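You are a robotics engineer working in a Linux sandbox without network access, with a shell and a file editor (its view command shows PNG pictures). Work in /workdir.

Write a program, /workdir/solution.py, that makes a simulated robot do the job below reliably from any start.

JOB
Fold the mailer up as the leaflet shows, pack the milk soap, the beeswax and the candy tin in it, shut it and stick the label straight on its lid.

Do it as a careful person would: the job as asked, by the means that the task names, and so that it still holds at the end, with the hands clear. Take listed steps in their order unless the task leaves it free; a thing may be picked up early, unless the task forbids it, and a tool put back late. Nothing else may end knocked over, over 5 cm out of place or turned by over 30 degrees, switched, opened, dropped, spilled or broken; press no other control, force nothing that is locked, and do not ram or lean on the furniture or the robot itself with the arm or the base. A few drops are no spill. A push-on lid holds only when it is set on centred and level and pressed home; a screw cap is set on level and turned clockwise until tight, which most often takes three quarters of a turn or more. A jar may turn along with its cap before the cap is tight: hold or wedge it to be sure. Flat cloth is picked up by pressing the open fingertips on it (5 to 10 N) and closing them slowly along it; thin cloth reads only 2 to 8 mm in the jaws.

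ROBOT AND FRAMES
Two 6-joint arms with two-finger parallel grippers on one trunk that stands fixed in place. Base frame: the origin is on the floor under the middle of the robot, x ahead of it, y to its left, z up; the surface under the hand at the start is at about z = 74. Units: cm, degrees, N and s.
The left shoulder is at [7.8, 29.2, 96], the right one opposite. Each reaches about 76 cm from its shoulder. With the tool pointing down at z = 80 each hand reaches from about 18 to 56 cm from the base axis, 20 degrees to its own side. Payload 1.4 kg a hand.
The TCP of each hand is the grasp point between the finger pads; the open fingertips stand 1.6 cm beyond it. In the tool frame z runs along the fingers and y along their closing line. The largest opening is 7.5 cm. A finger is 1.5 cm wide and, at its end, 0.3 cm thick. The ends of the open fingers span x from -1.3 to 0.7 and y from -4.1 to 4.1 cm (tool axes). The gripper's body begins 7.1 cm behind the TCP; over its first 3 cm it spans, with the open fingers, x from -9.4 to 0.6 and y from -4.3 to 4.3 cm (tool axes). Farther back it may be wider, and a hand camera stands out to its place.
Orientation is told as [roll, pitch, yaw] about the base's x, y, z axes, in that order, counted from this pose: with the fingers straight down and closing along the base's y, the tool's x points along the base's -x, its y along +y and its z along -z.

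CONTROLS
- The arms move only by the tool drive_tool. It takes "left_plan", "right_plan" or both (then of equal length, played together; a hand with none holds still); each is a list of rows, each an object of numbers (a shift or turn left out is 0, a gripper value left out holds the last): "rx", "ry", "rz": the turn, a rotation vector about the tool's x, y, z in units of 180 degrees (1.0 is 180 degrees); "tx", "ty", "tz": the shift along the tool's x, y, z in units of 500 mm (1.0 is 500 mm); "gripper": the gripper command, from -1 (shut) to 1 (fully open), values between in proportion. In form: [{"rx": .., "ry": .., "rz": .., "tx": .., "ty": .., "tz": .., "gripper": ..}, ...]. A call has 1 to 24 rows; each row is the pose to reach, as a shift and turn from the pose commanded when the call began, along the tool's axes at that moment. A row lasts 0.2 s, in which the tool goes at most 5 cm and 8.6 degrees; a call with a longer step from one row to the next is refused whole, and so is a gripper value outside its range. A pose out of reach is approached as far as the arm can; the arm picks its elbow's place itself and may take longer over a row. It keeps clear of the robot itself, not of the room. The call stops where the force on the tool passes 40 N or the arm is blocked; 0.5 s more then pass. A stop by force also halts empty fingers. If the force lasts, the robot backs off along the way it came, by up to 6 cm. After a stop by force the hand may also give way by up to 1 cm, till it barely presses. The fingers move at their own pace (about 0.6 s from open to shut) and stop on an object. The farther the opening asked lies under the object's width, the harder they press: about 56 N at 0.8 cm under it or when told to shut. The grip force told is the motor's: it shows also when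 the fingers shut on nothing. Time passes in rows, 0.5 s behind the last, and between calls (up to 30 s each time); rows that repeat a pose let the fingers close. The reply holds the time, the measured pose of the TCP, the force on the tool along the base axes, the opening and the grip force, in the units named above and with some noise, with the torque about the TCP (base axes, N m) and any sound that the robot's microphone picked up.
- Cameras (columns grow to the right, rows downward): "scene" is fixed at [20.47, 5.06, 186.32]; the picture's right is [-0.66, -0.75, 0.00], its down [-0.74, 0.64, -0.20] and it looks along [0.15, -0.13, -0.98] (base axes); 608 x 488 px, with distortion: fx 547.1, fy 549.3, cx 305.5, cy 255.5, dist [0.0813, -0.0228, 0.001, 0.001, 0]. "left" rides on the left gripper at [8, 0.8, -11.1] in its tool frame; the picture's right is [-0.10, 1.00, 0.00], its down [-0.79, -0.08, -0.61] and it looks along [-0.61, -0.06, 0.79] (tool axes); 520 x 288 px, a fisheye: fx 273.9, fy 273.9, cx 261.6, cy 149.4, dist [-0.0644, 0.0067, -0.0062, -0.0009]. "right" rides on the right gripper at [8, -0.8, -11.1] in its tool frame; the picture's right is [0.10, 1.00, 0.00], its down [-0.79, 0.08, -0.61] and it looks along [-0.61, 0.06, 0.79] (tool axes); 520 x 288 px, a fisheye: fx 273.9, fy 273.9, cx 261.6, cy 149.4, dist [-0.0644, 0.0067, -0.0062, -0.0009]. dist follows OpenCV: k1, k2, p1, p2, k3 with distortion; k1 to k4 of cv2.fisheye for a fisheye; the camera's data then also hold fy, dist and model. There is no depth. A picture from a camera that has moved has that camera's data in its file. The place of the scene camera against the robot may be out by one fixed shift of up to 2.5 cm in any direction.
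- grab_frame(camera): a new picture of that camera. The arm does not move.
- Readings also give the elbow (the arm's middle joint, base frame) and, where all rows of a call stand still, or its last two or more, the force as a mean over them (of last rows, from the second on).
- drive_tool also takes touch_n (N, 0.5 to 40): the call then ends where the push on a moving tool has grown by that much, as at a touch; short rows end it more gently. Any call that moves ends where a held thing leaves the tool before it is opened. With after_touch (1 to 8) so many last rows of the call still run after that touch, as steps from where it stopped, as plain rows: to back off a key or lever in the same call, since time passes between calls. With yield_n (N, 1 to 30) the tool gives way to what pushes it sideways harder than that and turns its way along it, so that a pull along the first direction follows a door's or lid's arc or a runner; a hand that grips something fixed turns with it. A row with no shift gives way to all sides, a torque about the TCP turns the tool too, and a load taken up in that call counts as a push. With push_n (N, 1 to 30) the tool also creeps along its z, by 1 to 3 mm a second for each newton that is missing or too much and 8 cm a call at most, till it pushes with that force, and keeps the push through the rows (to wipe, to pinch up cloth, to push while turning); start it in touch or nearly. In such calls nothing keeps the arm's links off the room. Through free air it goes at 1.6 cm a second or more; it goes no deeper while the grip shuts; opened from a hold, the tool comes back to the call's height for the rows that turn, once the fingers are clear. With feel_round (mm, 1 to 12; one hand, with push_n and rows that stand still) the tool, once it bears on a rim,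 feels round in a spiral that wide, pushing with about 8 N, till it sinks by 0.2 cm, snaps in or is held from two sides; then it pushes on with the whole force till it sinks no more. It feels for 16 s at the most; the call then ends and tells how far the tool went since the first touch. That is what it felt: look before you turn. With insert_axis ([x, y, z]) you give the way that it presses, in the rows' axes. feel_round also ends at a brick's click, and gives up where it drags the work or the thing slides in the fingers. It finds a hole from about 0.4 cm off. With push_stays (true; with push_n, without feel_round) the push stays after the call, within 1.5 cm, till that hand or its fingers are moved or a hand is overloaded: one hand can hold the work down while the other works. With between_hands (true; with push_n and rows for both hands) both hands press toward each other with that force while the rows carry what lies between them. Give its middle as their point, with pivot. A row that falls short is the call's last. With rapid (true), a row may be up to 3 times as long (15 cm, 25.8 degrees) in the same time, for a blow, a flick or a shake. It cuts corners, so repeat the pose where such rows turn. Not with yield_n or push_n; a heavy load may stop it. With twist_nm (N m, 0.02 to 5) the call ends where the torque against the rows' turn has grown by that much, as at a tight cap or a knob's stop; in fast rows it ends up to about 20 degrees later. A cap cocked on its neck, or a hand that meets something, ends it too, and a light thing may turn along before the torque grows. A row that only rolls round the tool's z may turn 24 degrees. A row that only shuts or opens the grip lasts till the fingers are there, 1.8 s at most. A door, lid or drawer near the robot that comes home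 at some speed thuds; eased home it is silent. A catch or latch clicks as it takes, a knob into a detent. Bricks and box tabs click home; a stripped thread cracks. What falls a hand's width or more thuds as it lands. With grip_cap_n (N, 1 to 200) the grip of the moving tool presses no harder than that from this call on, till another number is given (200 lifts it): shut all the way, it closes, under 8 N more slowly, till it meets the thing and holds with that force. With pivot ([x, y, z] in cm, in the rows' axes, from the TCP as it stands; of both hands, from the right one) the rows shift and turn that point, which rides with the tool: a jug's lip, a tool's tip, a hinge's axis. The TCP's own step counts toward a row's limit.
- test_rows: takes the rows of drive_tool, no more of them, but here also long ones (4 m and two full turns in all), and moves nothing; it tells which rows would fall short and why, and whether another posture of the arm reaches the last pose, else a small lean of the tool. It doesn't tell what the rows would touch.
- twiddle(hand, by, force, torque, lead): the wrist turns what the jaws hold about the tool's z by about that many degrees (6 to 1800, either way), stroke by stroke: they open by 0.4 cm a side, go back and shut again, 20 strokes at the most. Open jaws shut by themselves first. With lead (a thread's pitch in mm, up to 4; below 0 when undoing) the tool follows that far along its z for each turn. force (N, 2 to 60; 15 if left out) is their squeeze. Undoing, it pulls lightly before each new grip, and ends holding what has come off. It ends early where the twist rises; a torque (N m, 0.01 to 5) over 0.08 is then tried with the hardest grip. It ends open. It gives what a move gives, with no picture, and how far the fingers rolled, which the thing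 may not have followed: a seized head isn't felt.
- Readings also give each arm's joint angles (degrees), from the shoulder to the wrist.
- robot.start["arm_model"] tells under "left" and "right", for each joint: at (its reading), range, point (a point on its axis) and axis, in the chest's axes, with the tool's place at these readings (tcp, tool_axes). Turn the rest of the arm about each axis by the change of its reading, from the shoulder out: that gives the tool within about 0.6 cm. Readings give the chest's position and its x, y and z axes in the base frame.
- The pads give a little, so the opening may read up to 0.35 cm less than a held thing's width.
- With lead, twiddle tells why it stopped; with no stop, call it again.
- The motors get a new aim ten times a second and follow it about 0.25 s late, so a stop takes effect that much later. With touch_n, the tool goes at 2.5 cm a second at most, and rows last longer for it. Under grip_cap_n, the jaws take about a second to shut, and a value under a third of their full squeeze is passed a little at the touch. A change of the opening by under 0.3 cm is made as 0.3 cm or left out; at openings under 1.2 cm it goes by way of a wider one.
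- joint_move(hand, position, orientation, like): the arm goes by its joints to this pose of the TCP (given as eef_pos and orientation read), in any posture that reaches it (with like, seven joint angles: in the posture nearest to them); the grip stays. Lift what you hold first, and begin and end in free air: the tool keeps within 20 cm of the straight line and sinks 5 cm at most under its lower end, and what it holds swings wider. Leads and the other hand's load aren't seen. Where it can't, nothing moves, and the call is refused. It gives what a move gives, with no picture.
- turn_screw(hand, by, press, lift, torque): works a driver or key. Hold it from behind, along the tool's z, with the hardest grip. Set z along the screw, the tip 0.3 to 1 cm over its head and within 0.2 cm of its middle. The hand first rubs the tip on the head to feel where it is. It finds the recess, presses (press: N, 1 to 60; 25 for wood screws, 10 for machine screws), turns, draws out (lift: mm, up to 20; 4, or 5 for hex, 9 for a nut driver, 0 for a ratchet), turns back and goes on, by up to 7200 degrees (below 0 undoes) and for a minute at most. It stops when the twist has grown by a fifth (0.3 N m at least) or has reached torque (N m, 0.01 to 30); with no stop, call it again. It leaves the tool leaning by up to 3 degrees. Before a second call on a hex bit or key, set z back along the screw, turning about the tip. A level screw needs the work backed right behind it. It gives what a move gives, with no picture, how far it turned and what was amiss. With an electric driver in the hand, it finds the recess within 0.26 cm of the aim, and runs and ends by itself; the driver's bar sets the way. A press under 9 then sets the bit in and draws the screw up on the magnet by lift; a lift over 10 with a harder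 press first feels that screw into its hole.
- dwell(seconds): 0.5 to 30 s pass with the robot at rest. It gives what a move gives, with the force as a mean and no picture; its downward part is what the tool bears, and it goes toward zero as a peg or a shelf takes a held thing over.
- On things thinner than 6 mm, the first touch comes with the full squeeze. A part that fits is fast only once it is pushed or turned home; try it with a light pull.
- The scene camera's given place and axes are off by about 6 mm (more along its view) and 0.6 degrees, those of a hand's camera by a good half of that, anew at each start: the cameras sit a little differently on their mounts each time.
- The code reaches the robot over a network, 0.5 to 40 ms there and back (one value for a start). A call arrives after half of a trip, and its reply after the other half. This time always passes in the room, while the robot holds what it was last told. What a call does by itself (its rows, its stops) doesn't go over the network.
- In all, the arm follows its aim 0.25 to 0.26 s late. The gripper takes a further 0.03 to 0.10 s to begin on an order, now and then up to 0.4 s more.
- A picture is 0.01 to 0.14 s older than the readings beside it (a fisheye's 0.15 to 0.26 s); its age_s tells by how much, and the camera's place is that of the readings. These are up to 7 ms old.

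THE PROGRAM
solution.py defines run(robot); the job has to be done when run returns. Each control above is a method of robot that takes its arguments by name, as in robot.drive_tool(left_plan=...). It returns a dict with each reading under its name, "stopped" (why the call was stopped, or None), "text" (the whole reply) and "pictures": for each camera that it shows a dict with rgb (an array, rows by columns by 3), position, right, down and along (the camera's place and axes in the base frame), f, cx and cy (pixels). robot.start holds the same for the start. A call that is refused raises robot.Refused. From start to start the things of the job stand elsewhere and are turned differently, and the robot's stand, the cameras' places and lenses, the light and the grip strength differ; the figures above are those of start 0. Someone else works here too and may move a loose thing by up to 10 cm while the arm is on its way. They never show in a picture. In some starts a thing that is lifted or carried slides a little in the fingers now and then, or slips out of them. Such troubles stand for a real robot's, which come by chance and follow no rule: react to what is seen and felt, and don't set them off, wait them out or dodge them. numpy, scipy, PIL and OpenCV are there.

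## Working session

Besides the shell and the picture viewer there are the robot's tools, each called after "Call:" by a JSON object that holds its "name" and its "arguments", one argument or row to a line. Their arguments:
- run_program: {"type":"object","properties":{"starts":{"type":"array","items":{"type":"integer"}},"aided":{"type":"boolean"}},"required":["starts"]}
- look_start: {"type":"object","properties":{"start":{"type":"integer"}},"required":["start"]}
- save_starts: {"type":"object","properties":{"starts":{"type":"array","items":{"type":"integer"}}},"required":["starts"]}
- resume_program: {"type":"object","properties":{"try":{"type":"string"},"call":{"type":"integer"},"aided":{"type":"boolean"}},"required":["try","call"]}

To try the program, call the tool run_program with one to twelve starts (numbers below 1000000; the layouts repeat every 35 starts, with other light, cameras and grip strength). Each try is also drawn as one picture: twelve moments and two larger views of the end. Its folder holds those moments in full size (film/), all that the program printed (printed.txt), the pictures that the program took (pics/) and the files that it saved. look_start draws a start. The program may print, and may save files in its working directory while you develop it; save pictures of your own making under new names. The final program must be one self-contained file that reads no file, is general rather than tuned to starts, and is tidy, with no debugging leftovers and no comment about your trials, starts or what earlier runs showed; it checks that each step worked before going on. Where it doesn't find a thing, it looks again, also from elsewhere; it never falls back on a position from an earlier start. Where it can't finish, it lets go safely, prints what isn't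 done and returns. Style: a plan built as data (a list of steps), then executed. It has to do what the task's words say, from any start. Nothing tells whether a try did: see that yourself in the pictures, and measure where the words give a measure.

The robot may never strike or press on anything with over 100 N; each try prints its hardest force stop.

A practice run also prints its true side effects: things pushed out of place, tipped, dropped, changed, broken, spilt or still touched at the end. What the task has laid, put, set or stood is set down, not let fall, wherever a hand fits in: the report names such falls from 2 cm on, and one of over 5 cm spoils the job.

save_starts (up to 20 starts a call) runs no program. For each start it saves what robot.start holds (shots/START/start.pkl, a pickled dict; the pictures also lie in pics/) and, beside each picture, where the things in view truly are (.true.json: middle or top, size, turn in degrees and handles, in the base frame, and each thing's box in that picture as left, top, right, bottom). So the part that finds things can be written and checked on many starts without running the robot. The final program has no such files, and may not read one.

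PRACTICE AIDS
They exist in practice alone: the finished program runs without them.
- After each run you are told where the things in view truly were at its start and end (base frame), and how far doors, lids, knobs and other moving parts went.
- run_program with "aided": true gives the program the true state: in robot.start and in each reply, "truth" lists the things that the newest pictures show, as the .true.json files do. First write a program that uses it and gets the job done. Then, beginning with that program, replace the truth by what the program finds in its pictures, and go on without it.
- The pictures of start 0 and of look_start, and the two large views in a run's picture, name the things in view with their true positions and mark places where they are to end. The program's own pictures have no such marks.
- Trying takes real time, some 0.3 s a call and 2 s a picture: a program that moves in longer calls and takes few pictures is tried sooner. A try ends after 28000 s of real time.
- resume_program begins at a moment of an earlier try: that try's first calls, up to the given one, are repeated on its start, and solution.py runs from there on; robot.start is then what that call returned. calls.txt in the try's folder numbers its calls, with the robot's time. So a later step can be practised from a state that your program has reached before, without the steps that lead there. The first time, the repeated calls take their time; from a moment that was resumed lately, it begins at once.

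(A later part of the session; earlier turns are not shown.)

```bash
cd /workdir; sed -n 1,330p src/40_scripts.py
```

```text
# ---------------------------------------------------------------- scripts

# The entries of a script:
Move = namedtuple('Move', 'goals step turn hold options')   # straight through the hands' goals
Travel = namedtuple('Travel', 'hand goal')                  # by a free path; no goal: to rest
Scoop = namedtuple('Scoop', 'hand ahead moves undo')        # repeated till the edge is caught
Seat = namedtuple('Seat', 'moves')                          # left out once a click has been heard
Wait = namedtuple('Wait', 'seconds')
Folded = namedtuple('Folded', 'angles')                     # where the creases should now stand
Glance = namedtuple('Glance', '')                           # the mailer must not have moved
Holding = namedtuple('Holding', 'hand least most')          # the opening must lie in this range

# One hand's hold on the mailer while the other works: the scripts to take it, to bear down on
# it and to leave it.
Hold = namedtuple('Hold', 'hand take bear leave')


def both(goals, step=4.0, turn=6.5, hold=0, **options):
    return Move(goals, step, turn, hold, options)


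def move(hand, *goals, **how):
    return both({hand: list(goals)}, **how)


def shifted(goal, shift):
    return goal._replace(point=goal.point + shift)


def pushing(goal, force):
    return goal._replace(force=np.array(force, float))


def placed_goal(site, goal):
    """A goal given in the frame of a site, in the room's frame."""
    axes, origin = frame(site)
    return goal._replace(point=apply(axes, goal.point) + origin, axes=axes @ goal.axes,
                         force=apply(axes, goal.force))


def pointing(point, along, camera_side, width=0.0, force=ZERO):
    z = unit(along)
    x = unit(camera_side - dot(camera_side, z)[..., None] * z)
    axes = np.stack([x, np.cross(z, x), z], -1)
    return Goal(np.array(point, float), axes, width, np.array(force, float), ZERO)


def leaning(point, toward, tilt, width=0.0, force=ZERO):
    """Fingers down and tilted so that they point toward a bearing, the camera trailing."""
    c, s = cos_sin(np.asarray(tilt, float)[..., None])
    return pointing(point, s * heading(toward) - c * UP, -heading(toward), width, force)


def stance(origin, ahead, near):
    """Goals for a hand that works along `ahead` (u), with its camera on the `near` side (v).
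    `tilt` lays the hand back against u and `lean` toward v; `finger` picks the leading (1) or
    trailing (-1) pad as the contact and `corner` a point along its end."""
    origin, basis = np.array([*origin, 0.0]), np.c_[ahead, near, UP]
    handedness = round(np.linalg.det(basis))
    upright = np.array([[0, 1, 0], [1, 0, 0], [0, 0, -1.0]])

    def goal(u, v, z, tilt=0, lean=0, yaw=0, spin=0, width=0.0, force=ZERO, finger=0, corner=0):
        axes = rot(yaw * UP) @ rot(-tilt * Y) @ rot(-lean * X) @ rot(spin * UP) @ upright
        return Goal(origin + basis @ [u, v, z], basis @ axes * [1, handedness, 1], width,
                    basis @ force, np.array([corner, finger * width / 2 * handedness, 0]))
    return goal


def side_stance(hand, y=WALL_Y):
    return stance((0, SIGN[hand] * y), -SIGN[hand] * Y, -X)


def press(hand, goal, force, height):
    """Come down on a point from a height and bear on it."""
    return [move(hand, shifted(goal, UP * height), shifted(goal, UP)),
            move(hand, goal, pushing(goal, force), step=0.4)]


def scoop(hand, at, length, v):
    """Get a finger under a flat panel whose edge lies at u = -length: its pad lifts the edge by
    friction, and the hand then rolls back about a corner of the pad till the edge slides up it."""
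    def pad(u, z, force=ZERO, pose=(7, 0, 10)):
        return at(u - length, v - 0.7, z, *pose, width=3.8, force=force, finger=-1, corner=-0.7)

    down, push = (0, 0, -4), (5, 0, 0.3)
    moves = [move(hand, pad(-1.2, 3), pad(-1.2, 1.2)),
             move(hand, pad(-1.2, 0), pad(-1.2, 0, down), pad(0.1, 0, down), pad(0.1, 0, (5, 0, -4)),
                  pad(0.1, 0, push), pad(0.2, 1.3, push), step=0.4),
             move(hand, pad(0.2, 1.3, push, (15, 20, 10)), pad(0.2, 1.3, push, (38, 23, -2)), turn=5),
             move(hand, at(1.5 - length, v, 1.2, 48, 10, width=3.8, finger=-1), step=0.6)]
    undo = move(hand, pad(-1.5, 1.5, pose=(40, 10, 0)), pad(-2, 3))
    return [Travel(hand, pad(-1.2, 4)), Scoop(hand, pad(1, 0).point - pad(0, 0).point, moves, undo)]


def arc(at, v, radius, tilts, **pose):
    """Goals behind a wall that is hinged at u = 0 and stands at some angle."""
    def goal(angle, push=0.0):
        c, s = cos_sin(angle)
        return at(-radius * c - 0.45 * s, v, radius * s - 0.45 * c + CARD / 2,
                  np.interp(angle, *tilts), force=(push * s, 0, push * c), **pose)
    return goal


def swing(hand, behind, start, end, push):
    angles = np.linspace(start, end, 9)[1:]
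    return move(hand, behind(start), *[behind(a, push) for a in angles], step=1.2, hold=2)


def ease_off(hand, behind, start, end):
    return move(hand, *[behind(a) for a in np.linspace(start, end, 6)], step=2)


def crease(hand, behind, start):
    """Fold a wall far over and hold it there, so that it springs back to about upright."""
    return [swing(hand, behind, start, 131, 5.5),
            move(hand, behind(140, 10.5), behind(148, 13), step=1.2, hold=2), Wait(6),
            ease_off(hand, behind, 148, 75)]


# Notches in the left half of the flat blank's outline that take a fingertip: x, y and the way out.
FRONT_NOTCH, BACK_NOTCH, THUMB_NOTCH = (-6.3, 14.8, 135), (6.3, 14.8, 45), (-11.7, 0, 180)
WING_NOTCH, TUCK_NOTCH = (12.5, 10.8, 75), (23.4, 8.3, 50)
NOTCH_PAIRS = [(np.multiply(a, [1, side, side]), np.multiply(b, [1, -side, -side]))
               for a, b in ((BACK_NOTCH, FRONT_NOTCH), (WING_NOTCH, FRONT_NOTCH),
                            (TUCK_NOTCH, FRONT_NOTCH), (BACK_NOTCH, THUMB_NOTCH),
                            (WING_NOTCH, THUMB_NOTCH), (TUCK_NOTCH, THUMB_NOTCH),
                            (FRONT_NOTCH, BACK_NOTCH), (FRONT_NOTCH, WING_NOTCH),
                            (WING_NOTCH, WING_NOTCH)) for side in (1, -1)]
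TRAILING_REACH = 44.5   # beyond this a fingertip leads its wrist, and digs in if it slides outward


def in_notches(arms, notches, spin, site, out=0.0, z=0.0, squeeze=2.5, down=3.0):
    """In the room's frame: the left and the right fingertip in two notches of the blank."""
    points = at_site(site, np.array([(x, y, z) + out * heading(way) for x, y, way in notches]))
    points, goals = np.moveaxis(points, -2, 0), {}
    for hand, point, opposite in zip(HANDS, points, points[::-1]):
        away = point - arms[hand].shoulder
        tilt = np.clip(2.25 * (norm(away[..., :2]) - TRAILING_REACH), 0, 44) - 7
        goal = leaning(point + 0.011 * (abs(tilt[..., None]) - 12) * UP, bearing(away), tilt, 0.0,
                       squeeze * unit(opposite - point) - down * UP)
        goals[hand] = goal._replace(axes=goal.axes @ rot(SIGN[hand] * spin * UP))
    return goals


def slide_blank(grip, sites):
    """Take the flat blank through the sites between two fingertips that slide on the table."""
    def through(*poses, **how):
        goals = [grip(*pose) for pose in poses]
        return both({hand: [goal[hand] for goal in goals] for hand in HANDS}, **how)

    first, last = sites[0], sites[-1]
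    sliding = through(*[(site,) for site in sites[1:]], step=1.5, hold=1)
    for hand, goals in sliding.goals.items():
        ways = unit(np.diff([goal.point for goal in [grip(first)[hand], *goals]], axis=0))
        goals[:] = [pushing(goal, goal.force + 2.3 * way) for goal, way in zip(goals, ways)]
    return [*[Travel(*pair) for pair in grip(first, 2, 5, 0, 0).items()], Glance(),
            through((first, 2, 1.2, 0, 0)),
            through((first, 2, 0, 0, 0), (first, 2, 0, 0, 3), (first, 0, 0, 4, 3), step=0.5), sliding,
            through((last, 0, 0, 0, 3), (last, 0.6, 0, 0, 0), (last, 1.1, 2, 0, 0), step=1),
            through((last, 1.1, 6, 0, 0))]


# For the front and back walls the mailer lies across the robot, its lid to the left.
AT_FRONT, AT_BACK = stance((-WALL_X, 0), X, Y), stance((WALL_X, 0), -X, Y)
FROM_FRONT, FROM_BACK = stance((0, 0), X, Y), stance((0, 0), -X, Y)


def lift_front_wall():
    far = FROM_BACK(-10, 3, CARD, 30, spin=90, width=7.5)
    near = FROM_BACK(-1, 3, CARD, 35, spin=90, width=7.5)
    behind = arc(AT_FRONT, 3, 4.9, ([0, 60], [48, 42]), width=3.8, finger=-1)
    return [Travel('left', shifted(far, 4 * UP)), Glance(), *press('left', far, (-2, 0, -16), 4),
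            *scoop('right', AT_FRONT, 6.45, 3),
            move('left', far, shifted(far, 2 * UP), step=1), *press('left', near, (-2, 0, -22), 2),
            swing('right', behind, 15, 58, 5), ease_off('right', behind, 58, 20),
            move('right', *[AT_FRONT(u, 3, z, 48, width=3.8, finger=-1)
                            for u, z in ((-9, 2), (-10, 6))]),
            move('left', near, shifted(near, 5 * UP)), Folded({'front': 25})]


def base_hold():
    goal = FROM_FRONT(-2.5, 0, CARD, 54)
    out = [FROM_FRONT(u, 0, z, 54) for u, z in ((-2.5, 1), (-6, 6), (-14, 7))]
    return Hold('right', [Travel('right', shifted(goal, 6 * UP)), Glance()],
                press('right', goal, (1, 0, -22), 6), [move('right', goal, *out, step=2.5)])


def lift_back_wall():
    """Raise the back wall by the far end of the lid till a finger fits behind it."""
    def under_tuck(angle, push=0.0):
        sag = min(1, angle / 20)
        x, _, z = on_panel('tuck', {'back': angle, 'lid': 14 * sag, 'tuck': 4 * sag}, 26.3, 0, -0.4)
        c, s = cos_sin(angle + 16)
        return AT_BACK(WALL_X - x, 0, z, np.interp(angle, [0, 100], [48, 30]), 22, width=4.5,
                       finger=-1, force=(push * s, 0, push * c))

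    return [*scoop('left', AT_BACK, 23.35, 0),
            move('left', *[under_tuck(a, 1.3) for a in np.linspace(5, 110, 12)], step=2.5, hold=2),
            move('left', *[under_tuck(a) for a in np.linspace(95, 48, 4)],
                 AT_BACK(-20, 0, 21, 40, 25, width=4.5, finger=-1), AT_BACK(-22, 0, 12, 55, 25)),
            Folded({'back': 50})]


def fold_back_wall():
    behind = arc(AT_BACK, 0, 5.3, ([40, 90, 135, 160], [62, 50, 25, 15]), lean=15)
    return [Travel('left', AT_BACK(-15, 0, 7, 62, 20)), move('left', AT_BACK(-12, 0, 6, 62, 15)),
            *crease('left', behind, 32),
            move('left', AT_BACK(-9, 0, 6, 45, 15), AT_BACK(-16, 0, 12, 35, 15)),
            Folded({'back': 83})]


def fold_front_wall():
    inside = FROM_BACK(-2, 0, CARD, 1, 18)
    behind = arc(AT_FRONT, 0, 5.2, ([30, 130], [55, 48]))
    return [Travel('left', FROM_BACK(3, 1, 9, 3, 22)), Glance(),
            move('left', FROM_BACK(3, 0, 3, 3, 18)), *press('left', inside, (-2, 0, -20), 2),
            Travel('right', AT_FRONT(-9, 0, 4, 55)), move('right', AT_FRONT(-8, 0, 1, 55)),
            *crease('right', behind, 12), move('right', AT_FRONT(-10, 0, 9, 45)),
            Folded({'front': 85}), move('left', inside, shifted(inside, 2 * UP),
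                                        FROM_BACK(1, 1, 10, 3, 22))]


# From here on the mailer faces the robot, and one hand holds it by the front wall.
def wall_grip(hand, z=3.8, width=0.0):
    return stance((-WALL_X, 0), X, SIGN[hand] * Y)(0, 4, z, 0, 28, width=width)


def wall_hold(hand):
    grip = wall_grip(hand)
    take = [Travel(hand, wall_grip(hand, 10, 4)), Glance(), move(hand, wall_grip(hand, width=4)),
            move(hand, grip, hold=3, grip_cap_n=200), Holding(hand, 0.08, 0.8), Folded({'front': 90})]
    leave = [move(hand, grip), move(hand, wall_grip(hand, width=3), hold=2),
             move(hand, wall_grip(hand, 10, 3))]
    return Hold(hand, take, [move(hand, grip, pushing(grip, -18 * UP), step=0.5)], leave)


def by_front_wall(hand, sites, out=0.0):
    return {hand: placed_goal(sites, wall_grip(hand, 3.8 + 2 * out, out))}


def carry(hand, sites):
    """In the room's frame: lift the front wall a little and take the mailer through the sites."""
    first, last = (placed_goal(site, wall_grip(hand)) for site in (sites[0], sites[-1]))
    lifted = [placed_goal(site, wall_grip(hand, 4.6)) for site in sites]
    return [move(hand, first, *lifted, last, step=1.5, turn=5), Holding(hand, 0.08, 0.8)]


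def fold_ears(hand):
    """The back ear is pushed low and near its crease, because its wall gives way; for the front
    ear the hand leans away from the lid's wing."""
    at, script = side_stance(hand, EAR_Y), []
    for k, name, near, z, poses in ((-1, 'back', 3.4, 2.5, ([56, 55, 45], [12, 30, 40], [0, -15, -22])),
                                    (1, 'front', 4.1, 3.0, ([50, 55, 54], [0, 17, 10], [0, -12, -5]))):
        def behind(angle, push=0.0, radius=None):
            (c, s), radius = cos_sin(angle), radius or np.interp(angle, [-45, 30], [4.2, near])
            normal = np.array([s, -k * c, 0])
            point = np.array([-radius * c, k * (5.75 - radius * s), z]) - 0.6 * normal
            return at(*point, *[np.interp(angle, [0, 90, 155], p) for p in poses],
                      force=push * normal)

        script += [Travel(hand, at(-11, k * 11, 4, 48, 10 - 12 * k)), move(hand, behind(-62)),
                   move(hand, *[behind(a, 10.2 / near) for a in np.linspace(-45, 155, 12)],
                        step=1.5, hold=12),
                   move(hand, behind(120), behind(75), behind(65, radius=7), step=2.5),
                   Folded({f'{hand} {name} ear': 85})]
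    return script


def right_back_wall(hand):
    """Folding the ears knocks the back wall outward; push it upright again by the lid's wing."""
    def behind(x, lean, u=-2.2, push=0.0):
        return side_stance(hand, EAR_Y)(u, -x, 11.5, 56, lean, force=(0, push, 0))

    return [Travel(hand, behind(14, 25, -7.5)), move(hand, behind(14, 25)),
            move(hand, behind(9, 10), behind(4.6, -2, push=2.4), step=1.5, hold=4),
            move(hand, behind(9, 10), behind(9, 10, -8)), Folded({'back': 87})]


def lift_side_wall(hand):
    at = side_stance(hand)
    behind = arc(at, 1, 10.5, ([0, 100], [48, 30]), lean=22, width=4.5, finger=-1)
    return [*scoop(hand, at, 13.47, 0.4), swing(hand, behind, 8, 100, 1.8),
            ease_off(hand, behind, 100, 35),
            move(hand, at(-13, 1, 8, 45, 22, width=4.5, finger=-1),
                 at(-17, 1, 7, 58, 22, width=3)), Folded({hand + ' outer': 45})]


def astride(hand, z, width=0.0, push=0.0, v=1.0):
    return side_stance(hand)(0.35, v, z, 0, 26, width=width, force=-push * UP)


def seat_tabs(hand):
    """Stroke down the doubled wall with a light pinch till its tabs enter their slots."""
    strokes = [Seat([move(hand, astride(hand, 1.3, 2), astride(hand, 3.6, 2), step=1.5, hold=1),
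                     move(hand, astride(hand, 3.6), hold=6, grip_cap_n=squeeze),
                     move(hand, astride(hand, 3.2, push=push - 2), astride(hand, 1.5, push=push),
                          step=0.4, hold=2)])
               for squeeze, push in ((9, 11), (9, 12), (13, 16), (9, 12), (18, 20))]
    return [*strokes, move(hand, astride(hand, 1.5), astride(hand, 1.5, 3), hold=2),
            move(hand, astride(hand, 10, 3, v=4), grip_cap_n=200)]


def roll_side_wall(hand, curled=False):
    """The leading finger rolls the inner wall over while the trailing one backs the outer wall.
    A wall that has sprung back `curled` is pushed upright by the trailing finger instead."""
    at = side_stance(hand)
    behind = arc(at, 1, 10.5, ([0, 100], [58, 58]), lean=22, width=3, finger=1)
    script = [Travel(hand, at(-15, 1, 7, 58, 22, width=3)),
              move(hand, at(-12, 1, 5, 58, 22, width=3, finger=1)),
              swing(hand, behind, 32, 90, 1.8)]
    stages = [(25, 58, 7.4), (45, 54, 7.4), (70, 46, 7.4), (90, 38, 7.4), (115, 28, 6.2),
              (135, 18, 4.8), (155, 8, 3.2)]
    if curled:
        outside, upright = (at(u, 1, z, 50, 24, width=7.4, finger=-1, force=(push, 0, 0))
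                            for u, z, push in ((-10, 3, 0), (-0.7, 3.8, 4)))
        script = [Folded({hand + ' top': 60, hand + ' inner': 45}), Travel(hand, outside),
                  move(hand, upright, step=1.2, hold=2)]
        stages = stages[3:]
    for angle, tilt, width in stages:
        c, s = cos_sin(angle)
        push = 3 * min(1, (180 - angle) / 60)
        goal = at(0.3 + 4.6 * s - 0.2 * c, 1, 6.6 + 4.6 * c, tilt, 26, width=width, finger=1,
                  force=(push * c, 0, -push * s))
        script += [move(hand, goal, step=1.2, hold=2), Folded(side_folded(hand))]
    return [*script, move(hand, astride(hand, 1.2, 4), step=0.8),
            move(hand, astride(hand, 1.2), hold=4), *seat_tabs(hand)]


def reseat_tabs(hand):
    return [Travel(hand, astride(hand, 10, 4, v=4)), move(hand, astride(hand, 2.4, 4), step=1.5),
```

```bash
cd /workdir; sed -n 331,700p src/40_scripts.py
```

```text
            *seat_tabs(hand)]


def click_side_wall(hand):
    top = side_stance(hand)(0.35, 0.5, 6.9, 0, 8, spin=90)
    return [Travel(hand, shifted(top, 3 * UP)), Glance(), *press(hand, top, -14 * UP, 3),
            move(hand, pushing(top, -24 * UP), hold=3), move(hand, top, shifted(top, 3 * UP))]


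def item_grip(item, lean, back=0.0):
    """In an item's frame: the open fingers on either side of it, or drawn back from there."""
    goal = leaning(0.8 * UP, 0, lean, item.width + 2.4)
    return shifted(goal, -back * goal.axes[:, 2])


def pick_up(item, lean, squeeze):
    shut = item_grip(item, lean)._replace(width=0.0)
    holding = Holding('left', item.width - 0.7, item.width + 0.5)
    return [move('left', item_grip(item, lean, 2.5)), move('left', item_grip(item, lean), step=0.8),
            move('left', shut, hold=6, grip_cap_n=squeeze), holding,
            move('left', shifted(shut, 3 * UP), step=0.8), holding]


def set_down(item, lean):
    shut = item_grip(item, lean)._replace(width=0.0)
    return [Travel('left', shifted(shut, 3 * UP)), move('left', shut, step=0.7, hold=1),
            move('left', item_grip(item, lean), hold=3), move('left', item_grip(item, lean, 6))]


def rake(item, tilt, camera_side):
    """Reach over a far item, with x pointing away from the shoulder, and draw it nearer."""
    at = stance((0, 0), X, camera_side * Y)
    beyond = item.length / 2 + item.height * np.tan(np.radians(tilt)) + 0.5
    return [Travel('left', at(beyond - 2, 0, 5, tilt)),
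            *press('left', at(beyond, 0, 0, tilt), -2 * UP, 3),
            move('left', at(beyond - 15, 0, 0, tilt, force=-2 * UP), step=1.5),
            move('left', at(beyond - 13, 0, 1, tilt), at(beyond - 13, 0, 6, tilt))]


def put_in(item, lean):
    hand, (y, nudged) = 'left', item.place

    def at(y, z, width=0.0, x=0.35):
        return leaning([x, y, z], 0, lean, width)

    script = [Travel(hand, at(15, 4.5, x=-3)), Glance(),
              move(hand, at(14.5, 9.6, x=-2), at(y, 9.6, x=-1), at(y, 8), step=3),
              move(hand, at(y, 3), step=1.5),
              Holding(hand, item.width - 0.7, item.width + 0.5),
              move(hand, at(y, 1.05), step=0.6, hold=2),
              move(hand, at(y, 1, item.width + 0.7), hold=3),
              move(hand, at(y, 3.3, item.width + 0.7), step=1.2)]
    end = at(y, 9.5, item.width + 0.7, -1)
    if nudged != y:
        side, half = np.sign(y), item.width / 2
        beside, touching = y - side * (half + 1.5), nudged - side * (half + 0.35)
        end = at(beside, 9.5, x=-1)
        script += [move(hand, at(y, 3.4), at(beside, 3.4), hold=1),
                   move(hand, at(beside, 1.1), at(touching, 1.1), at(beside, 1.3), step=0.7)]
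    return script + [move(hand, end)]


WING_SLANT = {'left': 37, 'right': 33}   # unlike, so that the wrists pass above one another


def wing_grip(hand, wing, lid, width=0.0, out=0.0, reach=3.9):
    axes, shift = fold_panels({'back': 89, 'lid': lid + 1, hand + ' wing': wing})[hand + ' wing']
    c, s = cos_sin(WING_SLANT[hand])
    along = np.array([-c, -SIGN[hand] * s, 0])
    point = np.array([LID_HINGE + 6.3, SIGN[hand] * (WING_Y + reach), 0]) - out * along
    return pointing(axes @ point + shift, axes @ along, axes @ [-s, SIGN[hand] * c, 0], width)


def fold_wings():
    """Pinch both wings, twist them in and lower the lid by them till they are inside the walls."""
    def wings(*poses, **how):
        return both({hand: [wing_grip(hand, *pose) for pose in poses] for hand in HANDS}, **how)

    return [*[Travel(hand, wing_grip(hand, 0, -4, 3.5, reach=9.5)) for hand in HANDS], Glance(),
            wings((0, -4, 3.5), step=1.2), wings((0, -4), hold=3, grip_cap_n=200),
            *[Holding(hand, 0.08, 0.8) for hand in HANDS],
            wings((15, -4), (30, -4), (45, -2), turn=5, hold=1),
            wings((60, 1), (75, 5), (88, 10), (95, 16), turn=5, hold=1),
            wings((95, 24), (95, 30), turn=5, hold=1), wings((94, 36), (92, 42), turn=5, hold=1),
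            Folded({'lid': 39, 'left wing': 90, 'right wing': 90})]


def leave_wing(hand):
    return [move(hand, wing_grip(hand, 92, 42, 1.4), hold=2),
            move(hand, wing_grip(hand, 92, 42, 1.4, 4.5), step=1.5)]


def straddle(lid, tuck, radius, push=0.0, lean=10, tilt=25, above=0.0, y=0.0, width=None):
    """The right hand astride the lid's front crease, its nearer pad on the tuck flap."""
    angles = {'back': 90, 'lid': lid, 'tuck': tuck}
    point = on_panel('tuck', angles, TUCK_HINGE + radius, y, -CARD / 2 - above)
    if width is None and tuck <= 52:
        width = 6.0
    elif width is None:
        normal = np.array([np.cos(np.radians(lid)), 0, np.sin(np.radians(lid))])
        depth = normal @ (on_panel('lid', angles, 20, 0, -CARD / 2) - point)
        width = float(np.clip(depth / np.cos(np.radians(lid - lean)), 0, 7.5))
    c, s = cos_sin(lid + tuck)
    axes = rot(-lean * Y) @ rot(tilt * X) @ np.array([[0, -1, 0], [-1, 0, 0], [0, 0, -1.0]])
    return Goal(point, axes, width, -push * np.array([c, 0, s]), Y * width / 2)


def lid_stop(x, y, z, push=0.0, toward=35, pitch=27):
    """The left fingertip on the left wall, where it bars the wing and holds the box down."""
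    c, s = cos_sin(pitch)
    return pointing([x, y, z], c * heading(-toward) - s * UP, heading(-90 - toward), 0.0,
                    -push * UP)


def fold_tuck():
    """The right hand keeps the lid down while the left one becomes its stop, then folds the flap."""
    def hover(above, y):
        return straddle(42, 0, 5, tilt=45, above=above, y=y, width=2)

    def folding(lid, tuck, radius, push):
        return straddle(lid, tuck, radius, push, np.interp(tuck, [80, 124], [10, 20]),
                        np.interp(tuck, [0, 60], [40, 25]))

    script = [*leave_wing('right'),
              move('right', shifted(wing_grip('right', 92, 42, 1.4, 4.5), -8 * Y),
                   hover(2, -12), hover(2, -2)), move('right', hover(0.5, -2), step=1),
              *leave_wing('left'), move('left', lid_stop(-6, 12.5, 9.5, toward=40)),
              move('left', lid_stop(-5.6, 9, 8.2), lid_stop(-4.3, 7.2, 7.5),
                   lid_stop(-3.5, 6.9, 6.4), lid_stop(-3.5, 6.9, 6.4, 12), step=0.6),
              move('right', folding(42, 0, 5.1, 1), folding(46, 8, 5.1, 3.5), step=0.7, hold=1)]
    return script + [move('right', folding(46, *stage), step=0.7, hold=1) for stage in (
        (22, 5.1, 5.5), (36, 5.1, 6), (50, 5, 6.5), (65, 4.9, 6.5), (80, 4.7, 6), (95, 4.5, 5),
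        (112, 4.2, 4))]


def shut_lid():
    """With flap and lid between the fingers, lower the flap into the box and press the lid home."""
    def lowering(lid, tuck, push):
        goal = straddle(lid, tuck, 4, lean=max(20, lid + tuck / 2 - 92))
        return pushing(goal, -push * UP)

    def on_lid(lid, width, lean, push):
        point = on_panel('lid', {'back': 90, 'lid': lid}, LID_HINGE + 8.2, 0, -CARD / 2)
        return Goal(point, straddle(lid, 0, 0, lean=lean).axes, width, -push * UP, -Y * width / 2)

    lowered = [(50, 122), (55, 122), (60, 120), (64, 118)]
    pressed = [(65, 5.1, 18, 3), (68, 6, 8, 3.5), (74, 7.4, 0, 4), (82, 7.4, 0, 5), (90, 7.4, 0, 6),
               (90, 7.4, 0, 14)]
    return [move('right', lowering(46, 122, 2), hold=1),
            move('left', lid_stop(-3.6, 6.9, 6.4), lid_stop(-4.6, 7.6, 7.3),
                 lid_stop(-5.4, 9.8, 8.2), lid_stop(-4, 16, 10, 0, 30, 35), step=1),
            *[move('right', lowering(*stage, 3.5), step=0.6, hold=1) for stage in lowered],
            *[move('right', on_lid(*stage), step=0.6, hold=2) for stage in pressed],
            move('right', on_lid(90, 7.4, 0, 0), shifted(on_lid(90, 7.4, 0, 0), 4 * UP)),
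            Folded(SHUT_BOX)]


def label_grip(x, z, pitch, camera_side, width=0.0, back=0.0):
    """Fingers above and below the near end of a label that lies along x."""
    c, s = cos_sin(pitch)
    along = c * X - s * UP
    return pointing(np.array([x, 0, z]) - back * along, along, camera_side * Y, width)


def peel_label(pitch, camera_side, pull):
    """In the frame of the label on its feeder."""
    def grip(x=0.0, z=0.0, width=0.0, back=0.0):
        return label_grip(x - 3, FEEDER_SIZE[2] + z, pitch, camera_side, width, back)

    return [Travel('right', grip(0, 2, 3, 6)),
            move('right', grip(0, 0, 3, 3), grip(width=3), step=1, hold=1),
            move('right', grip(), hold=4, grip_cap_n=200),
            move('right', grip(-0.5, 0.5), grip(-1.5, 1), grip(-1.5 - 0.3 * pull, 2.5),
                 grip(-1.5 - pull, 5), grip(-1.5 - pull, 9), step=1)]


def dab(x, y, z=0.0, width=0.0):
    return leaning([x, y, LID_TOP + z], -90, 36, width)


def lay_label(pitch, camera_side):
    """Set the label's far end on the lid, lay it down, hold it there and slide the fingers off."""
    def grip(x, z, width=0.0):
        return label_grip(x, LID_TOP + z, pitch, camera_side, width)

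    c, s = cos_sin(pitch + 7)
    x, z = 4.3 - 7.7 * c, 7.7 * s
    upward = np.array([np.sin(np.radians(pitch)), 0, np.cos(np.radians(pitch))])
    opened = shifted(grip(-2.9, 1, 1.3), 0.6 * upward)
    return [Travel('right', grip(x, z + 3)), Glance(),
            move('right', grip(x, z), grip(x, z - 1.2), grip(-2.4, 2.2), grip(-2.9, 1),
                 step=0.7, hold=1),
            Travel('left', dab(3, 0, 3)), *press('left', dab(3, 0), -6 * UP, 3),
            move('right', opened, hold=3), move('right', shifted(opened, -4.5 * X), step=0.6),
            move('right', shifted(opened, 4 * UP - 6 * X)), Travel('right', None),
            move('left', dab(3, 0), dab(3, 0, 2))]


def press_label():
    script = [Travel('left', dab(2, 0, 2.5, 3.4))]
    for x, y in product((2, -2), (-2.2, 0, 2.2)):
        on, over = dab(x, y, 0, 3.4), dab(x, y, 1.3, 3.4)
        script.append(move('left', over, on, pushing(on, -10 * UP), on, over, step=0.8))
    return script + [move('left', dab(-2, 2.2, 4, 3.4))]
```

```bash
cd /workdir; cat src/50_planner.py
```

```text
# ---------------------------------------------------------------- rehearsing and placing

def stack(goals):
    return Goal(*map(np.array, zip(*goals)))


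def interpolate(starts, goals, step, turn):
    """Tracks of equal length from each hand's start through its goals."""
    tracks, starts = {hand: [] for hand in goals}, dict(starts)
    for ends in zip(*goals.values()):
        legs, count = [], 1
        for hand, b in zip(goals, ends):
            a, starts[hand] = starts[hand], b
            if a.width == b.width:
                a = a._replace(point=a.point + a.axes @ (b.offset - a.offset), offset=b.offset)
            spin = turn_between(a.axes, b.axes)
            count = max(count, norm(b.point - a.point) / step, norm(spin) / turn,
                        norm(b.force - a.force) / 4, abs(b.width - a.width) / 2)
            legs.append((hand, a, b, spin))
        for f in np.linspace(0, 1, int(np.ceil(count - 1e-6)) + 1)[1:]:
            for hand, a, b, spin in legs:
                mixed = Goal(*[p + f * (q - p) for p, q in zip(a, b)])
                tracks[hand].append(mixed._replace(axes=a.axes @ rot(f * spin)))
    return tracks


def moments(script):
    """Where the hands are in the course of a script, without those that differ little."""
    now, kept = {}, []

    def note():
        last = kept[-1] if kept else {}
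        if now and (set(now) != set(last) or any(
                norm(g.point - last[h].point) + norm(turn_between(g.axes, last[h].axes)) / 4
                + norm(g.force - last[h].force) / 2 > 2 for h, g in now.items())):
            kept.append(dict(now))

    for entry in script:
        if isinstance(entry, Travel):
            now[entry.hand] = entry.goal
            now = {hand: goal for hand, goal in now.items() if goal}
            note()
        moves = entry.moves if isinstance(entry, (Scoop, Seat)) else [entry]
        for goals in [m.goals for m in moves if isinstance(m, Move)]:
            tracks = interpolate({h: now.get(h, goals[h][0]) for h in goals}, goals, 2, 8)
            for row in zip(*tracks.values()):
                now.update(zip(tracks, row))
                note()
    return kept


def in_batches(function, values, size):
    return np.concatenate([function(values[k:k + size]) for k in range(0, len(values), size)])


def walk_back(previous, node):
    """The nodes of a shortest path, from its start to this node."""
    chain = [node]
    while previous[chain[0]] >= 0:
        chain.insert(0, previous[chain[0]])
    return chain


def block_distance(points, site, size):
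    """Distance of points from a block that stands on the table."""
    axes, origin = frame(site)
    local = (points - origin) @ axes - UP * size[2] / 2
    return norm(np.maximum(abs(local) - np.divide(size, 2), 0))


class Room:
    """What the arms and the mailer have to keep clear of, and the reckoning of how well they do.
    Every `slack` is a margin in about cm: below zero the thing cannot be done."""
    TRUNK_FRONT, TRUNK_TOP = 16.6, 86.0

    def __init__(self):
        self.arms = {hand: Arm(hand) for hand in HANDS}
        self.near, self.right, self.left = 0.0, -80.0, 80.0
        self.leaflet = np.array([200.0, 0, 0])   # the middle of its foot, and the foot's slope
        self.label, self.items = None, {}
        self.site, self.angles, self.card = None, FLAT, KDTree([ZERO])

    def place_mailer(self, site, angles):
        self.site, self.angles = site, angles
        self.card = KDTree(at_site(site, surface_points(angles)))

    def surroundings(self):
        """The part of the table that the mailer and the hands round it take up."""
        return KDTree(self.site[:2] + 14 * heading(np.arange(0, 360, 10.0))[:, :2])

    def off_leaflet(self, points):
        x, y, z = np.moveaxis(points - [*self.leaflet[:2], TABLE], -1, 0)
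        return np.maximum(0.87 * (self.leaflet[2] * y - x) + 0.45 * z, abs(y) - 23)

    def distance(self, points):
        """Distance of points from the feeder, the leaning leaflet and the walls."""
        distance = np.minimum(self.off_leaflet(points), 68 - abs(points[..., 1]))
        if self.label is None:
            return distance
        feeder = self.label + np.r_[heading(self.label[2])[:2] * (FEEDER_BEHIND_LABEL - 1.2), 0]
        return np.minimum(distance, block_distance(points, feeder, FEEDER_SIZE + 2.4 * X))

    def clearance(self, hull, parts=slice(None)):
        around = (self.distance(hull_points(hull, 4)).min(-1) - HULL_RADIUS)[..., parts].min(-1)
        above = (hull[..., 2].min(-1) - TABLE - HULL_RADIUS)[..., PAST_FINGERS].min(-1)
        return np.minimum(around - 0.5, above + 0.5)

    def loose_clearance(self, hull, without=None):
        """How far hulls keep from the mailer and the items."""
        points = hull_points(hull, 6)
        distance = self.card.query(points, distance_upper_bound=10)[0]
        for name in self.items.keys() - {without}:
            distance = np.minimum(distance, block_distance(points, self.items[name], ITEMS[name][:3]))
        return (distance.min(-1) - HULL_RADIUS).min(-1)

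    def trunk_clearance(self, hull):
        outside = np.maximum(hull[..., 0] - self.TRUNK_FRONT, hull[..., 2] - self.TRUNK_TOP)
        return (outside.min(-1) - HULL_RADIUS).min(-1)

    def hand_slack(self, hand, goal, parts=slice(None)):
        """The slack of one arm at goals in the room's frame, and its true and commanded hulls."""
        arm = self.arms[hand]
        q, reach = arm.joints(goal)
        sent = q + arm.preload(q, goal)
        true, told = arm.hull(arm.posture(q), goal.width), arm.hull(arm.nominal(sent), goal.width)
        bent = (np.minimum(q, sent)[..., 2] - FOREARM_KINK - 12) / 6
        off_table = goal.point[..., 0] - self.near - 0.5 + 5 * np.maximum(
            goal.point[..., 2] - TABLE - 1, 0)
        slacks = [reach + 0.5, bent, (joint_slack(sent) - 1) / 3, (joint_slack(q) - 1) / 3,
                  self.clearance(true, parts), self.trunk_clearance(told), off_table]
        return np.min(np.broadcast_arrays(*slacks), 0), true, told

    def hands_slack(self, goals, parts=slice(None)):
        """The slack of one hand, or of both and between them, at goals in the room's frame."""
        slacks, *hulls = zip(*[self.hand_slack(*pair, parts) for pair in goals.items()])
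        slack = np.min(slacks, 0)
        if len(goals) == 2:
            uncrossed = goals['left'].point[..., 1] - goals['right'].point[..., 1] + 8
            slack = np.minimum(slack, uncrossed / 4)
            alive = slack > -1
            for left, right in hulls * alive.any().item():
                slack[alive] = np.minimum(slack[alive], hull_gap(left[alive], right[alive]) + 0.3)
        return slack

    def slack(self, rows, sites, parts=slice(None)):
        """The slack of a script's moments (columns) with its frame at each of the sites."""
        sites = np.atleast_2d(np.asarray(sites, float))
        slack = np.zeros((len(sites), len(rows)))
        for hands in {frozenset(row) for row in rows}:
            columns = [k for k, row in enumerate(rows) if row.keys() == hands]
            goals = {hand: stack([rows[k][hand] for k in columns]) for hand in hands}
            slack[:, columns] = in_batches(
                lambda some: self.hands_slack({hand: placed_goal(some[:, None], goal)
                                               for hand, goal in goals.items()}, parts),
                sites, 1500 // len(columns) + 1)
        return slack

    def mailer_slack(self, sites):
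        """How well the mailer stands on the table at the sites, clear of the things round it."""
        card, base = surface_points(self.angles, 4.0), np.c_[PANELS['base'].outline, np.zeros(4)]
        around = in_batches(lambda some: self.distance(at_site(some, card)).min(-1), sites, 300)
        return np.minimum(around - 0.7, at_site(sites, base)[..., 0].min(-1) - self.near)


def course(arm, start, end, shares):
    """Goals on the way between postures; the fingertips go evenly round the shoulder."""
    def polar(q):
        tip = arm.posture(q).tip - arm.shoulder
        return np.stack([bearing(tip), norm(tip[..., :2]), tip[..., 2]], -1)

    shares = shares[:, None]
    swing, radius, height = ((1 - shares) * polar(start) + shares * polar(end)).T
    points = arm.shoulder + radius[:, None] * heading(swing) + height[:, None] * UP
    axes = arm.posture(start + shares * (end - start)).axes
    return Goal(points, axes, np.zeros(len(shares)), 0 * points, 0 * points)


def find_way(room, hand, start, goal, other_hulls, seed):
    """A short track through free air: the cheapest chain of courses between scattered stops.
    The courses from a stop are examined only once that stop lies on the best chain so far."""
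    arm, random = room.arms[hand], np.random.default_rng(seed)

    def toll(track):
        slack, *hulls = room.hand_slack(hand, track._replace(width=max(start.width, goal.width)))
        free = np.min([room.loose_clearance(hulls[0]), room.clearance(hulls[0]) + 1,
                       track.point[:, 2] - TABLE,
                       *[hull_gap(*pair) - 0.5 for pair in zip(hulls, other_hulls)]], 0)
        return (0.3 * np.maximum(3.5 - free, 0) ** 2 + 30 * np.maximum(0.7 - free, 0)
                + 200 * np.maximum(0.2 - slack, 0))

    ends, resting = arm.joints(stack([start, goal]))[0], arm.joints(arm.parked(45))[0]
    stops = course(arm, *ends, np.clip(random.uniform(-1, 2, 150), 0, 1))
    scatter = random.uniform([-16, -16, -2], [8, 16, 26], (150, 3)) - 6 * stops.axes[..., 2]
    stops = shifted(stops, scatter * random.uniform(0.15, 1, (150, 1)))
    q = np.r_[ends, [resting], arm.joints(stops)[0][np.argsort(toll(stops) // 2, stable=True)[:45]]]
    tips = arm.posture(q).tip
    rows = np.maximum(norm(tips[:, None] - tips) / 4.2, abs(q[:, None] - q).max(-1) / 7)
    cost, unseen, chain = rows + 1, set(range(len(q))), [0, 1]
    while unseen & set(chain):
        stop = min(unseen & set(chain))
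        unseen.remove(stop)
        if unseen:
            counts = (2 * rows[stop, list(unseen)]).astype(int) + 1
            others = np.repeat(list(unseen), counts)
            shares = np.concatenate([(np.arange(count) + 0.5) / count for count in counts])
            cost[stop] += np.bincount(others, toll(course(arm, q[stop], q[others], shares)), len(q))
            cost[:, stop] = cost[stop]
        chain = walk_back(dijkstra(cost, indices=0, return_predecessors=True)[1], 1)
    legs = [course(arm, q[a], q[b], np.linspace(0, 1, int(rows[a, b]) + 2)[1:])
            for a, b in zip(chain, chain[1:])]
    track = Goal(*map(np.concatenate, zip(*legs)))
    widths = np.linspace(start.width, goal.width, len(track.point) + 1)[1:]
    return [*map(Goal._make, zip(*track._replace(width=widths)))][:-1] + [goal]


class Routes:
    """The cheapest ways to take the mailer anywhere else. A grip gives the hands' goals with
    the mailer at a site, or drawn `out` from there; on the way it may be changed for another."""
    STEP, SHAPE = np.array([2.5, 2.5, 12.0]), np.array([15, 21, 31])
    REGRIP, DIGGING = 5, 5

    def __init__(self, room, grips):
        self.corner = np.r_[(room.site[:2] - [22, -22]) % self.STEP[:2] + [22, -22],
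                            room.site[2] - 180]
        self.sites = self.corner + self.STEP * np.indices(self.SHAPE).reshape(3, -1).T
        standing = room.mailer_slack(self.sites)
        crowding = np.where(standing > min(-3, room.mailer_slack(room.site[None])[0] - 1),
                            3 * np.maximum(1.5 - standing, 0) ** 2, np.inf)
        self.tolls = np.array([self.toll(room, grip, 0, crowding) for grip in grips])
        *held, free = np.arange((len(grips) + 1) * len(self.sites)).reshape(-1, *self.SHAPE)
        links = []
        for grip, nodes, toll in zip(grips, held, self.tolls):
            regrip = self.REGRIP + self.toll(room, grip, 2.6, toll)
            links += [(nodes, free, regrip), (free, nodes, regrip)]
            digs = np.stack([np.maximum(norm((goal.point - room.arms[hand].shoulder)[:, :2])
                                        - TRAILING_REACH, 0) * (goal.force[:, 2] < 0)
                             for hand, goal in grip(self.sites).items()], -1)
            for axis, way in product(range(3), (1, -1)):
                a, cost, dig = (np.moveaxis(v, axis, 0)[::way] for v in (
                    nodes, toll.reshape(self.SHAPE), digs.reshape(*self.SHAPE, -1)))
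                digging = self.DIGGING * np.maximum(dig[1:] - dig[:-1], 0).sum(-1)
                links.append((a[:-1], a[1:], (cost[:-1] + cost[1:]) / 2 + digging))
        a, b, cost = (np.concatenate([part.ravel() for part in parts]) for parts in zip(*links))
        a, b, cost = (part[np.isfinite(cost)] for part in (a, b, cost))
        graph = sparse.csr_matrix((cost, (a, b)), 2 * [free.max() + 1])
        costs, self.previous = dijkstra(graph, True, free.flat[self.cell(room.site)], True)
        self.costs = costs[free.ravel()]

    def toll(self, room, grip, out, base):
        """What it costs at each site, beyond a base cost, to have the hands in this grip."""
        def cost(sites):
            goals = grip(sites, out)
            slack, tilt = room.hands_slack(goals), sum(1 + g.axes[:, 2, 2] for g in goals.values())
            return np.where(slack > -1, 1 + 8 * tilt + 2 * np.maximum(2 - slack, 0) ** 2
                            + 100 * np.maximum(0.4 - slack, 0), np.inf)

        toll, passable = base.copy(), np.isfinite(base)
        if passable.any():
            toll[passable] += in_batches(cost, self.sites[passable], 1500)
        return toll

    def cell(self, sites):
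        offsets = sites - self.corner
        offsets[..., 2] %= 360
        cells = np.clip(np.round(offsets / self.STEP).astype(int), 0, self.SHAPE - 1)
        return np.ravel_multi_index(cells.T, self.SHAPE)

    def cost(self, sites):
        return self.costs[self.cell(sites)]

    def legs(self, target):
        """The way to the target as (number of the grip, sites) for each grip that it takes."""
        free = len(self.tolls)
        chain = walk_back(self.previous, free * len(self.sites) + self.cell(target))
        if len(chain) == 1:
            chain = [self.tolls[:, self.cell(target)].argmin() * len(self.sites) + self.cell(target)]
        grips, cells = np.divmod(chain, len(self.sites))
        changes = np.flatnonzero(np.diff(grips)) + 1
        legs = [(grip, self.sites[some]) for grip, some
                in zip(grips[np.r_[0, changes]], np.split(cells, changes)) if grip != free]
        grip, sites = legs.pop()
        legs.append((grip, np.r_[sites, [[*target[:2], sites[-1, 2] + wrap(target[2] - sites[-1, 2])]]]))
        return [(grip, self.straightened(grip, sites)) for grip, sites in legs]

    def straightened(self, grip, sites):
        way, at = [sites[0]], 0
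        while at < len(sites) - 1:
            for to in range(len(sites) - 1, at, -1):
                count = int(2 * abs((sites[to] - sites[at]) / self.STEP).max()) + 2
                line = np.linspace(sites[at], sites[to], count)
                tolls = [self.tolls[grip, self.cell(way)].max() for way in (line, sites[at:to + 1])]
                if tolls[0] <= tolls[1] + 1:
                    break
            way, at = way + list(line[1:]), to
        return np.array(way)


def choose_site(room, rows, facing, routes):
    """The site near which a script has the most slack, if it is not too far to get to; and that
    slack. The script's moments are tried on all sites only once they have proved to be tight."""
    steps = np.array([2.0, 2.0, 6.0])
    shape = (13, 22, 11)
    sites = [32, -16, facing - 30] + steps * np.indices(shape).reshape(3, -1).T
    cost = routes.cost(sites)
    if not np.isfinite(cost).any():
        raise Trouble('the hands find no way to move the mailer')
    slack, tried = np.clip(room.mailer_slack(sites), -3, 1), set()
    while True:
        nearby = ndimage.uniform_filter(slack.reshape(shape), 3, mode='nearest').ravel()
        best = np.argmax(slack + nearby - 0.005 * cost - 0.002 * abs(sites[:, 2] - facing))
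        around = sites[best] + np.r_[[ZERO], np.diag(steps), -np.diag(steps)]
        tight = set(room.slack(rows, around).argmin(1)) - tried
        if not tight:
            return sites[best], slack[best]
        tried |= tight
        alive = slack > -3
        slack[alive] = room.slack([rows[k] for k in tight], sites[alive]).min(1).clip(-3, slack[alive])


def trodden(room, tracks):
    """The points of the table that the hands come near on their (hand, goals)."""
    points = []
    for hand, goals in tracks:
        hull = hull_points(room.hand_slack(hand, goals)[1], 4)
        points.append(hull[hull[..., 2] - HULL_RADIUS[:, None] < TABLE + 3.5])
    return np.concatenate(points)


def choose_grip(room, name, leans):
    """The item's site, turned the way that the left hand can take it, and the hand's lean."""
    item, site = ITEMS[name], room.items[name]
    turns = np.arange(0, 360, 15 if item.length == item.width else 180)
    choices = [(site + turn * UP, lean) for turn, lean in product(turns, leans)]
    goals = stack([placed_goal(site, item_grip(item, lean, back))
                   for site, lean in choices for back in (0, 3, 5.5, 8)])
    slack, hull, _ = room.hand_slack('left', goals)
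    slack = np.minimum(slack, room.loose_clearance(hull, name) + 0.7).reshape(-1, 4).min(1)
    outward = bearing(site - room.arms['left'].shoulder)
    awkward = [abs(lean - 30) / 50 + abs(wrap(site[2] - outward)) / 300 for site, lean in choices]
    best = np.argmax(np.minimum(slack, 1.5) - awkward - 10 * (slack < 0))
    return choices[best] if slack[best] >= 0 else None


def choose_parking(room, name, lean, busy, overview):
    """A place for an item off the busy part of the table, where it is easily taken up again."""
    places = np.array(list(product(np.arange(room.near + 6, room.near + 42, 2),
                                   np.arange(22, room.left - 6, 2), [TABLE])))
    sites = np.c_[places[:, :2], bearing(places - room.arms['left'].shoulder)]
    rows = [{'left': item_grip(ITEMS[name], angle, back)} for angle in (lean, 30)
            for back in (0, 3, 5.5, 8)]
    apart = [norm(places[:, :2] - site[:2]) - 9.5 for other, site in room.items.items() if other != name]
    fit_for_it = np.min([room.slack(rows, sites).min(1), room.card.query(places)[0] - 7, *apart], 0)
    score = (np.minimum(busy.query(places[:, :2])[0], 9) + 10 * np.minimum(fit_for_it - 0.5, 0)
             + np.minimum(overview.margin(places) - 25, 0).clip(-20) / 10 + 0.1 * places[:, 1] - 0.03 * norm(places[:, :2] - room.items[name][:2]))
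    return sites[score.argmax()]


def viewing(arm, aim, toward, zenith, distance, spin, off_axis=28):
    """Goals at which a hand's camera looks at a point past the open fingers."""
    view = leaning(aim, toward, zenith).axes
    axes = view @ rot(np.multiply.outer(spin, UP)) @ rot(off_axis * Y)
    points = aim - np.asarray(distance)[..., None] * view[..., 2] - apply(axes, arm.seat)
    return Goal(points, axes, 7.5 + 0 * points[..., 0], 0 * points, 0 * points)


def overlook(room, hand, aim, toward=0, zenith=10, distance=42):
    """A view of a point that comes as near as may be to this bearing and angle from the zenith."""
    ways = np.array(list(product(range(-90, 121, 30), (10, 25, 40, 55), [distance], range(-180, 180, 30))))
    goals = viewing(room.arms[hand], np.array(aim), *ways.T, off_axis=20)
    slack, hull, _ = room.hand_slack(hand, goals)
    amiss = abs(ways[:, :2] - [toward, zenith]) @ [zenith / 6000, 0.01]
    best = np.argmax(np.minimum(slack, room.loose_clearance(hull) - 2).clip(max=2) - amiss)
    return Goal(*(part[best] for part in goals))


def choose_views(room, hand, aim, count, taken):
    """Views of a point from postures unlike one another and unlike those already taken."""
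    arm, random = room.arms[hand], np.random.default_rng(len(taken))
    goals = viewing(arm, aim, *random.uniform([-180, 0, 29, -180], [180, 52, 40, 180], (3000, 4)).T)
    slack, hull, _ = room.hand_slack(hand, goals)
    q = arm.joints(goals)[0]
    free = np.flatnonzero((slack > 2.5) & (goals.point[:, 2] > TABLE + 12)
                          & ((arm.sign * hull[..., 1]).min((-1, -2)) > -20))
    if len(free) < count:
        raise Trouble(f'the {hand} hand finds no view of the table')
    scale, chosen = 1 / q[free].std(0), []
    for _ in range(count):
        others = np.array([arm.joints(arm.parked(0))[0], *taken, *q[chosen]])
        novelty = norm((q[free, None] - others) * scale).min(1)
        detour = abs(q[free] - (q[chosen[-1]] if chosen else others[0])).max(1)
        chosen.append(free[np.argmax(novelty - np.maximum(detour - 70, 0) / 20)])
    return [Goal(*(part[k] for part in goals)) for k in chosen]
```

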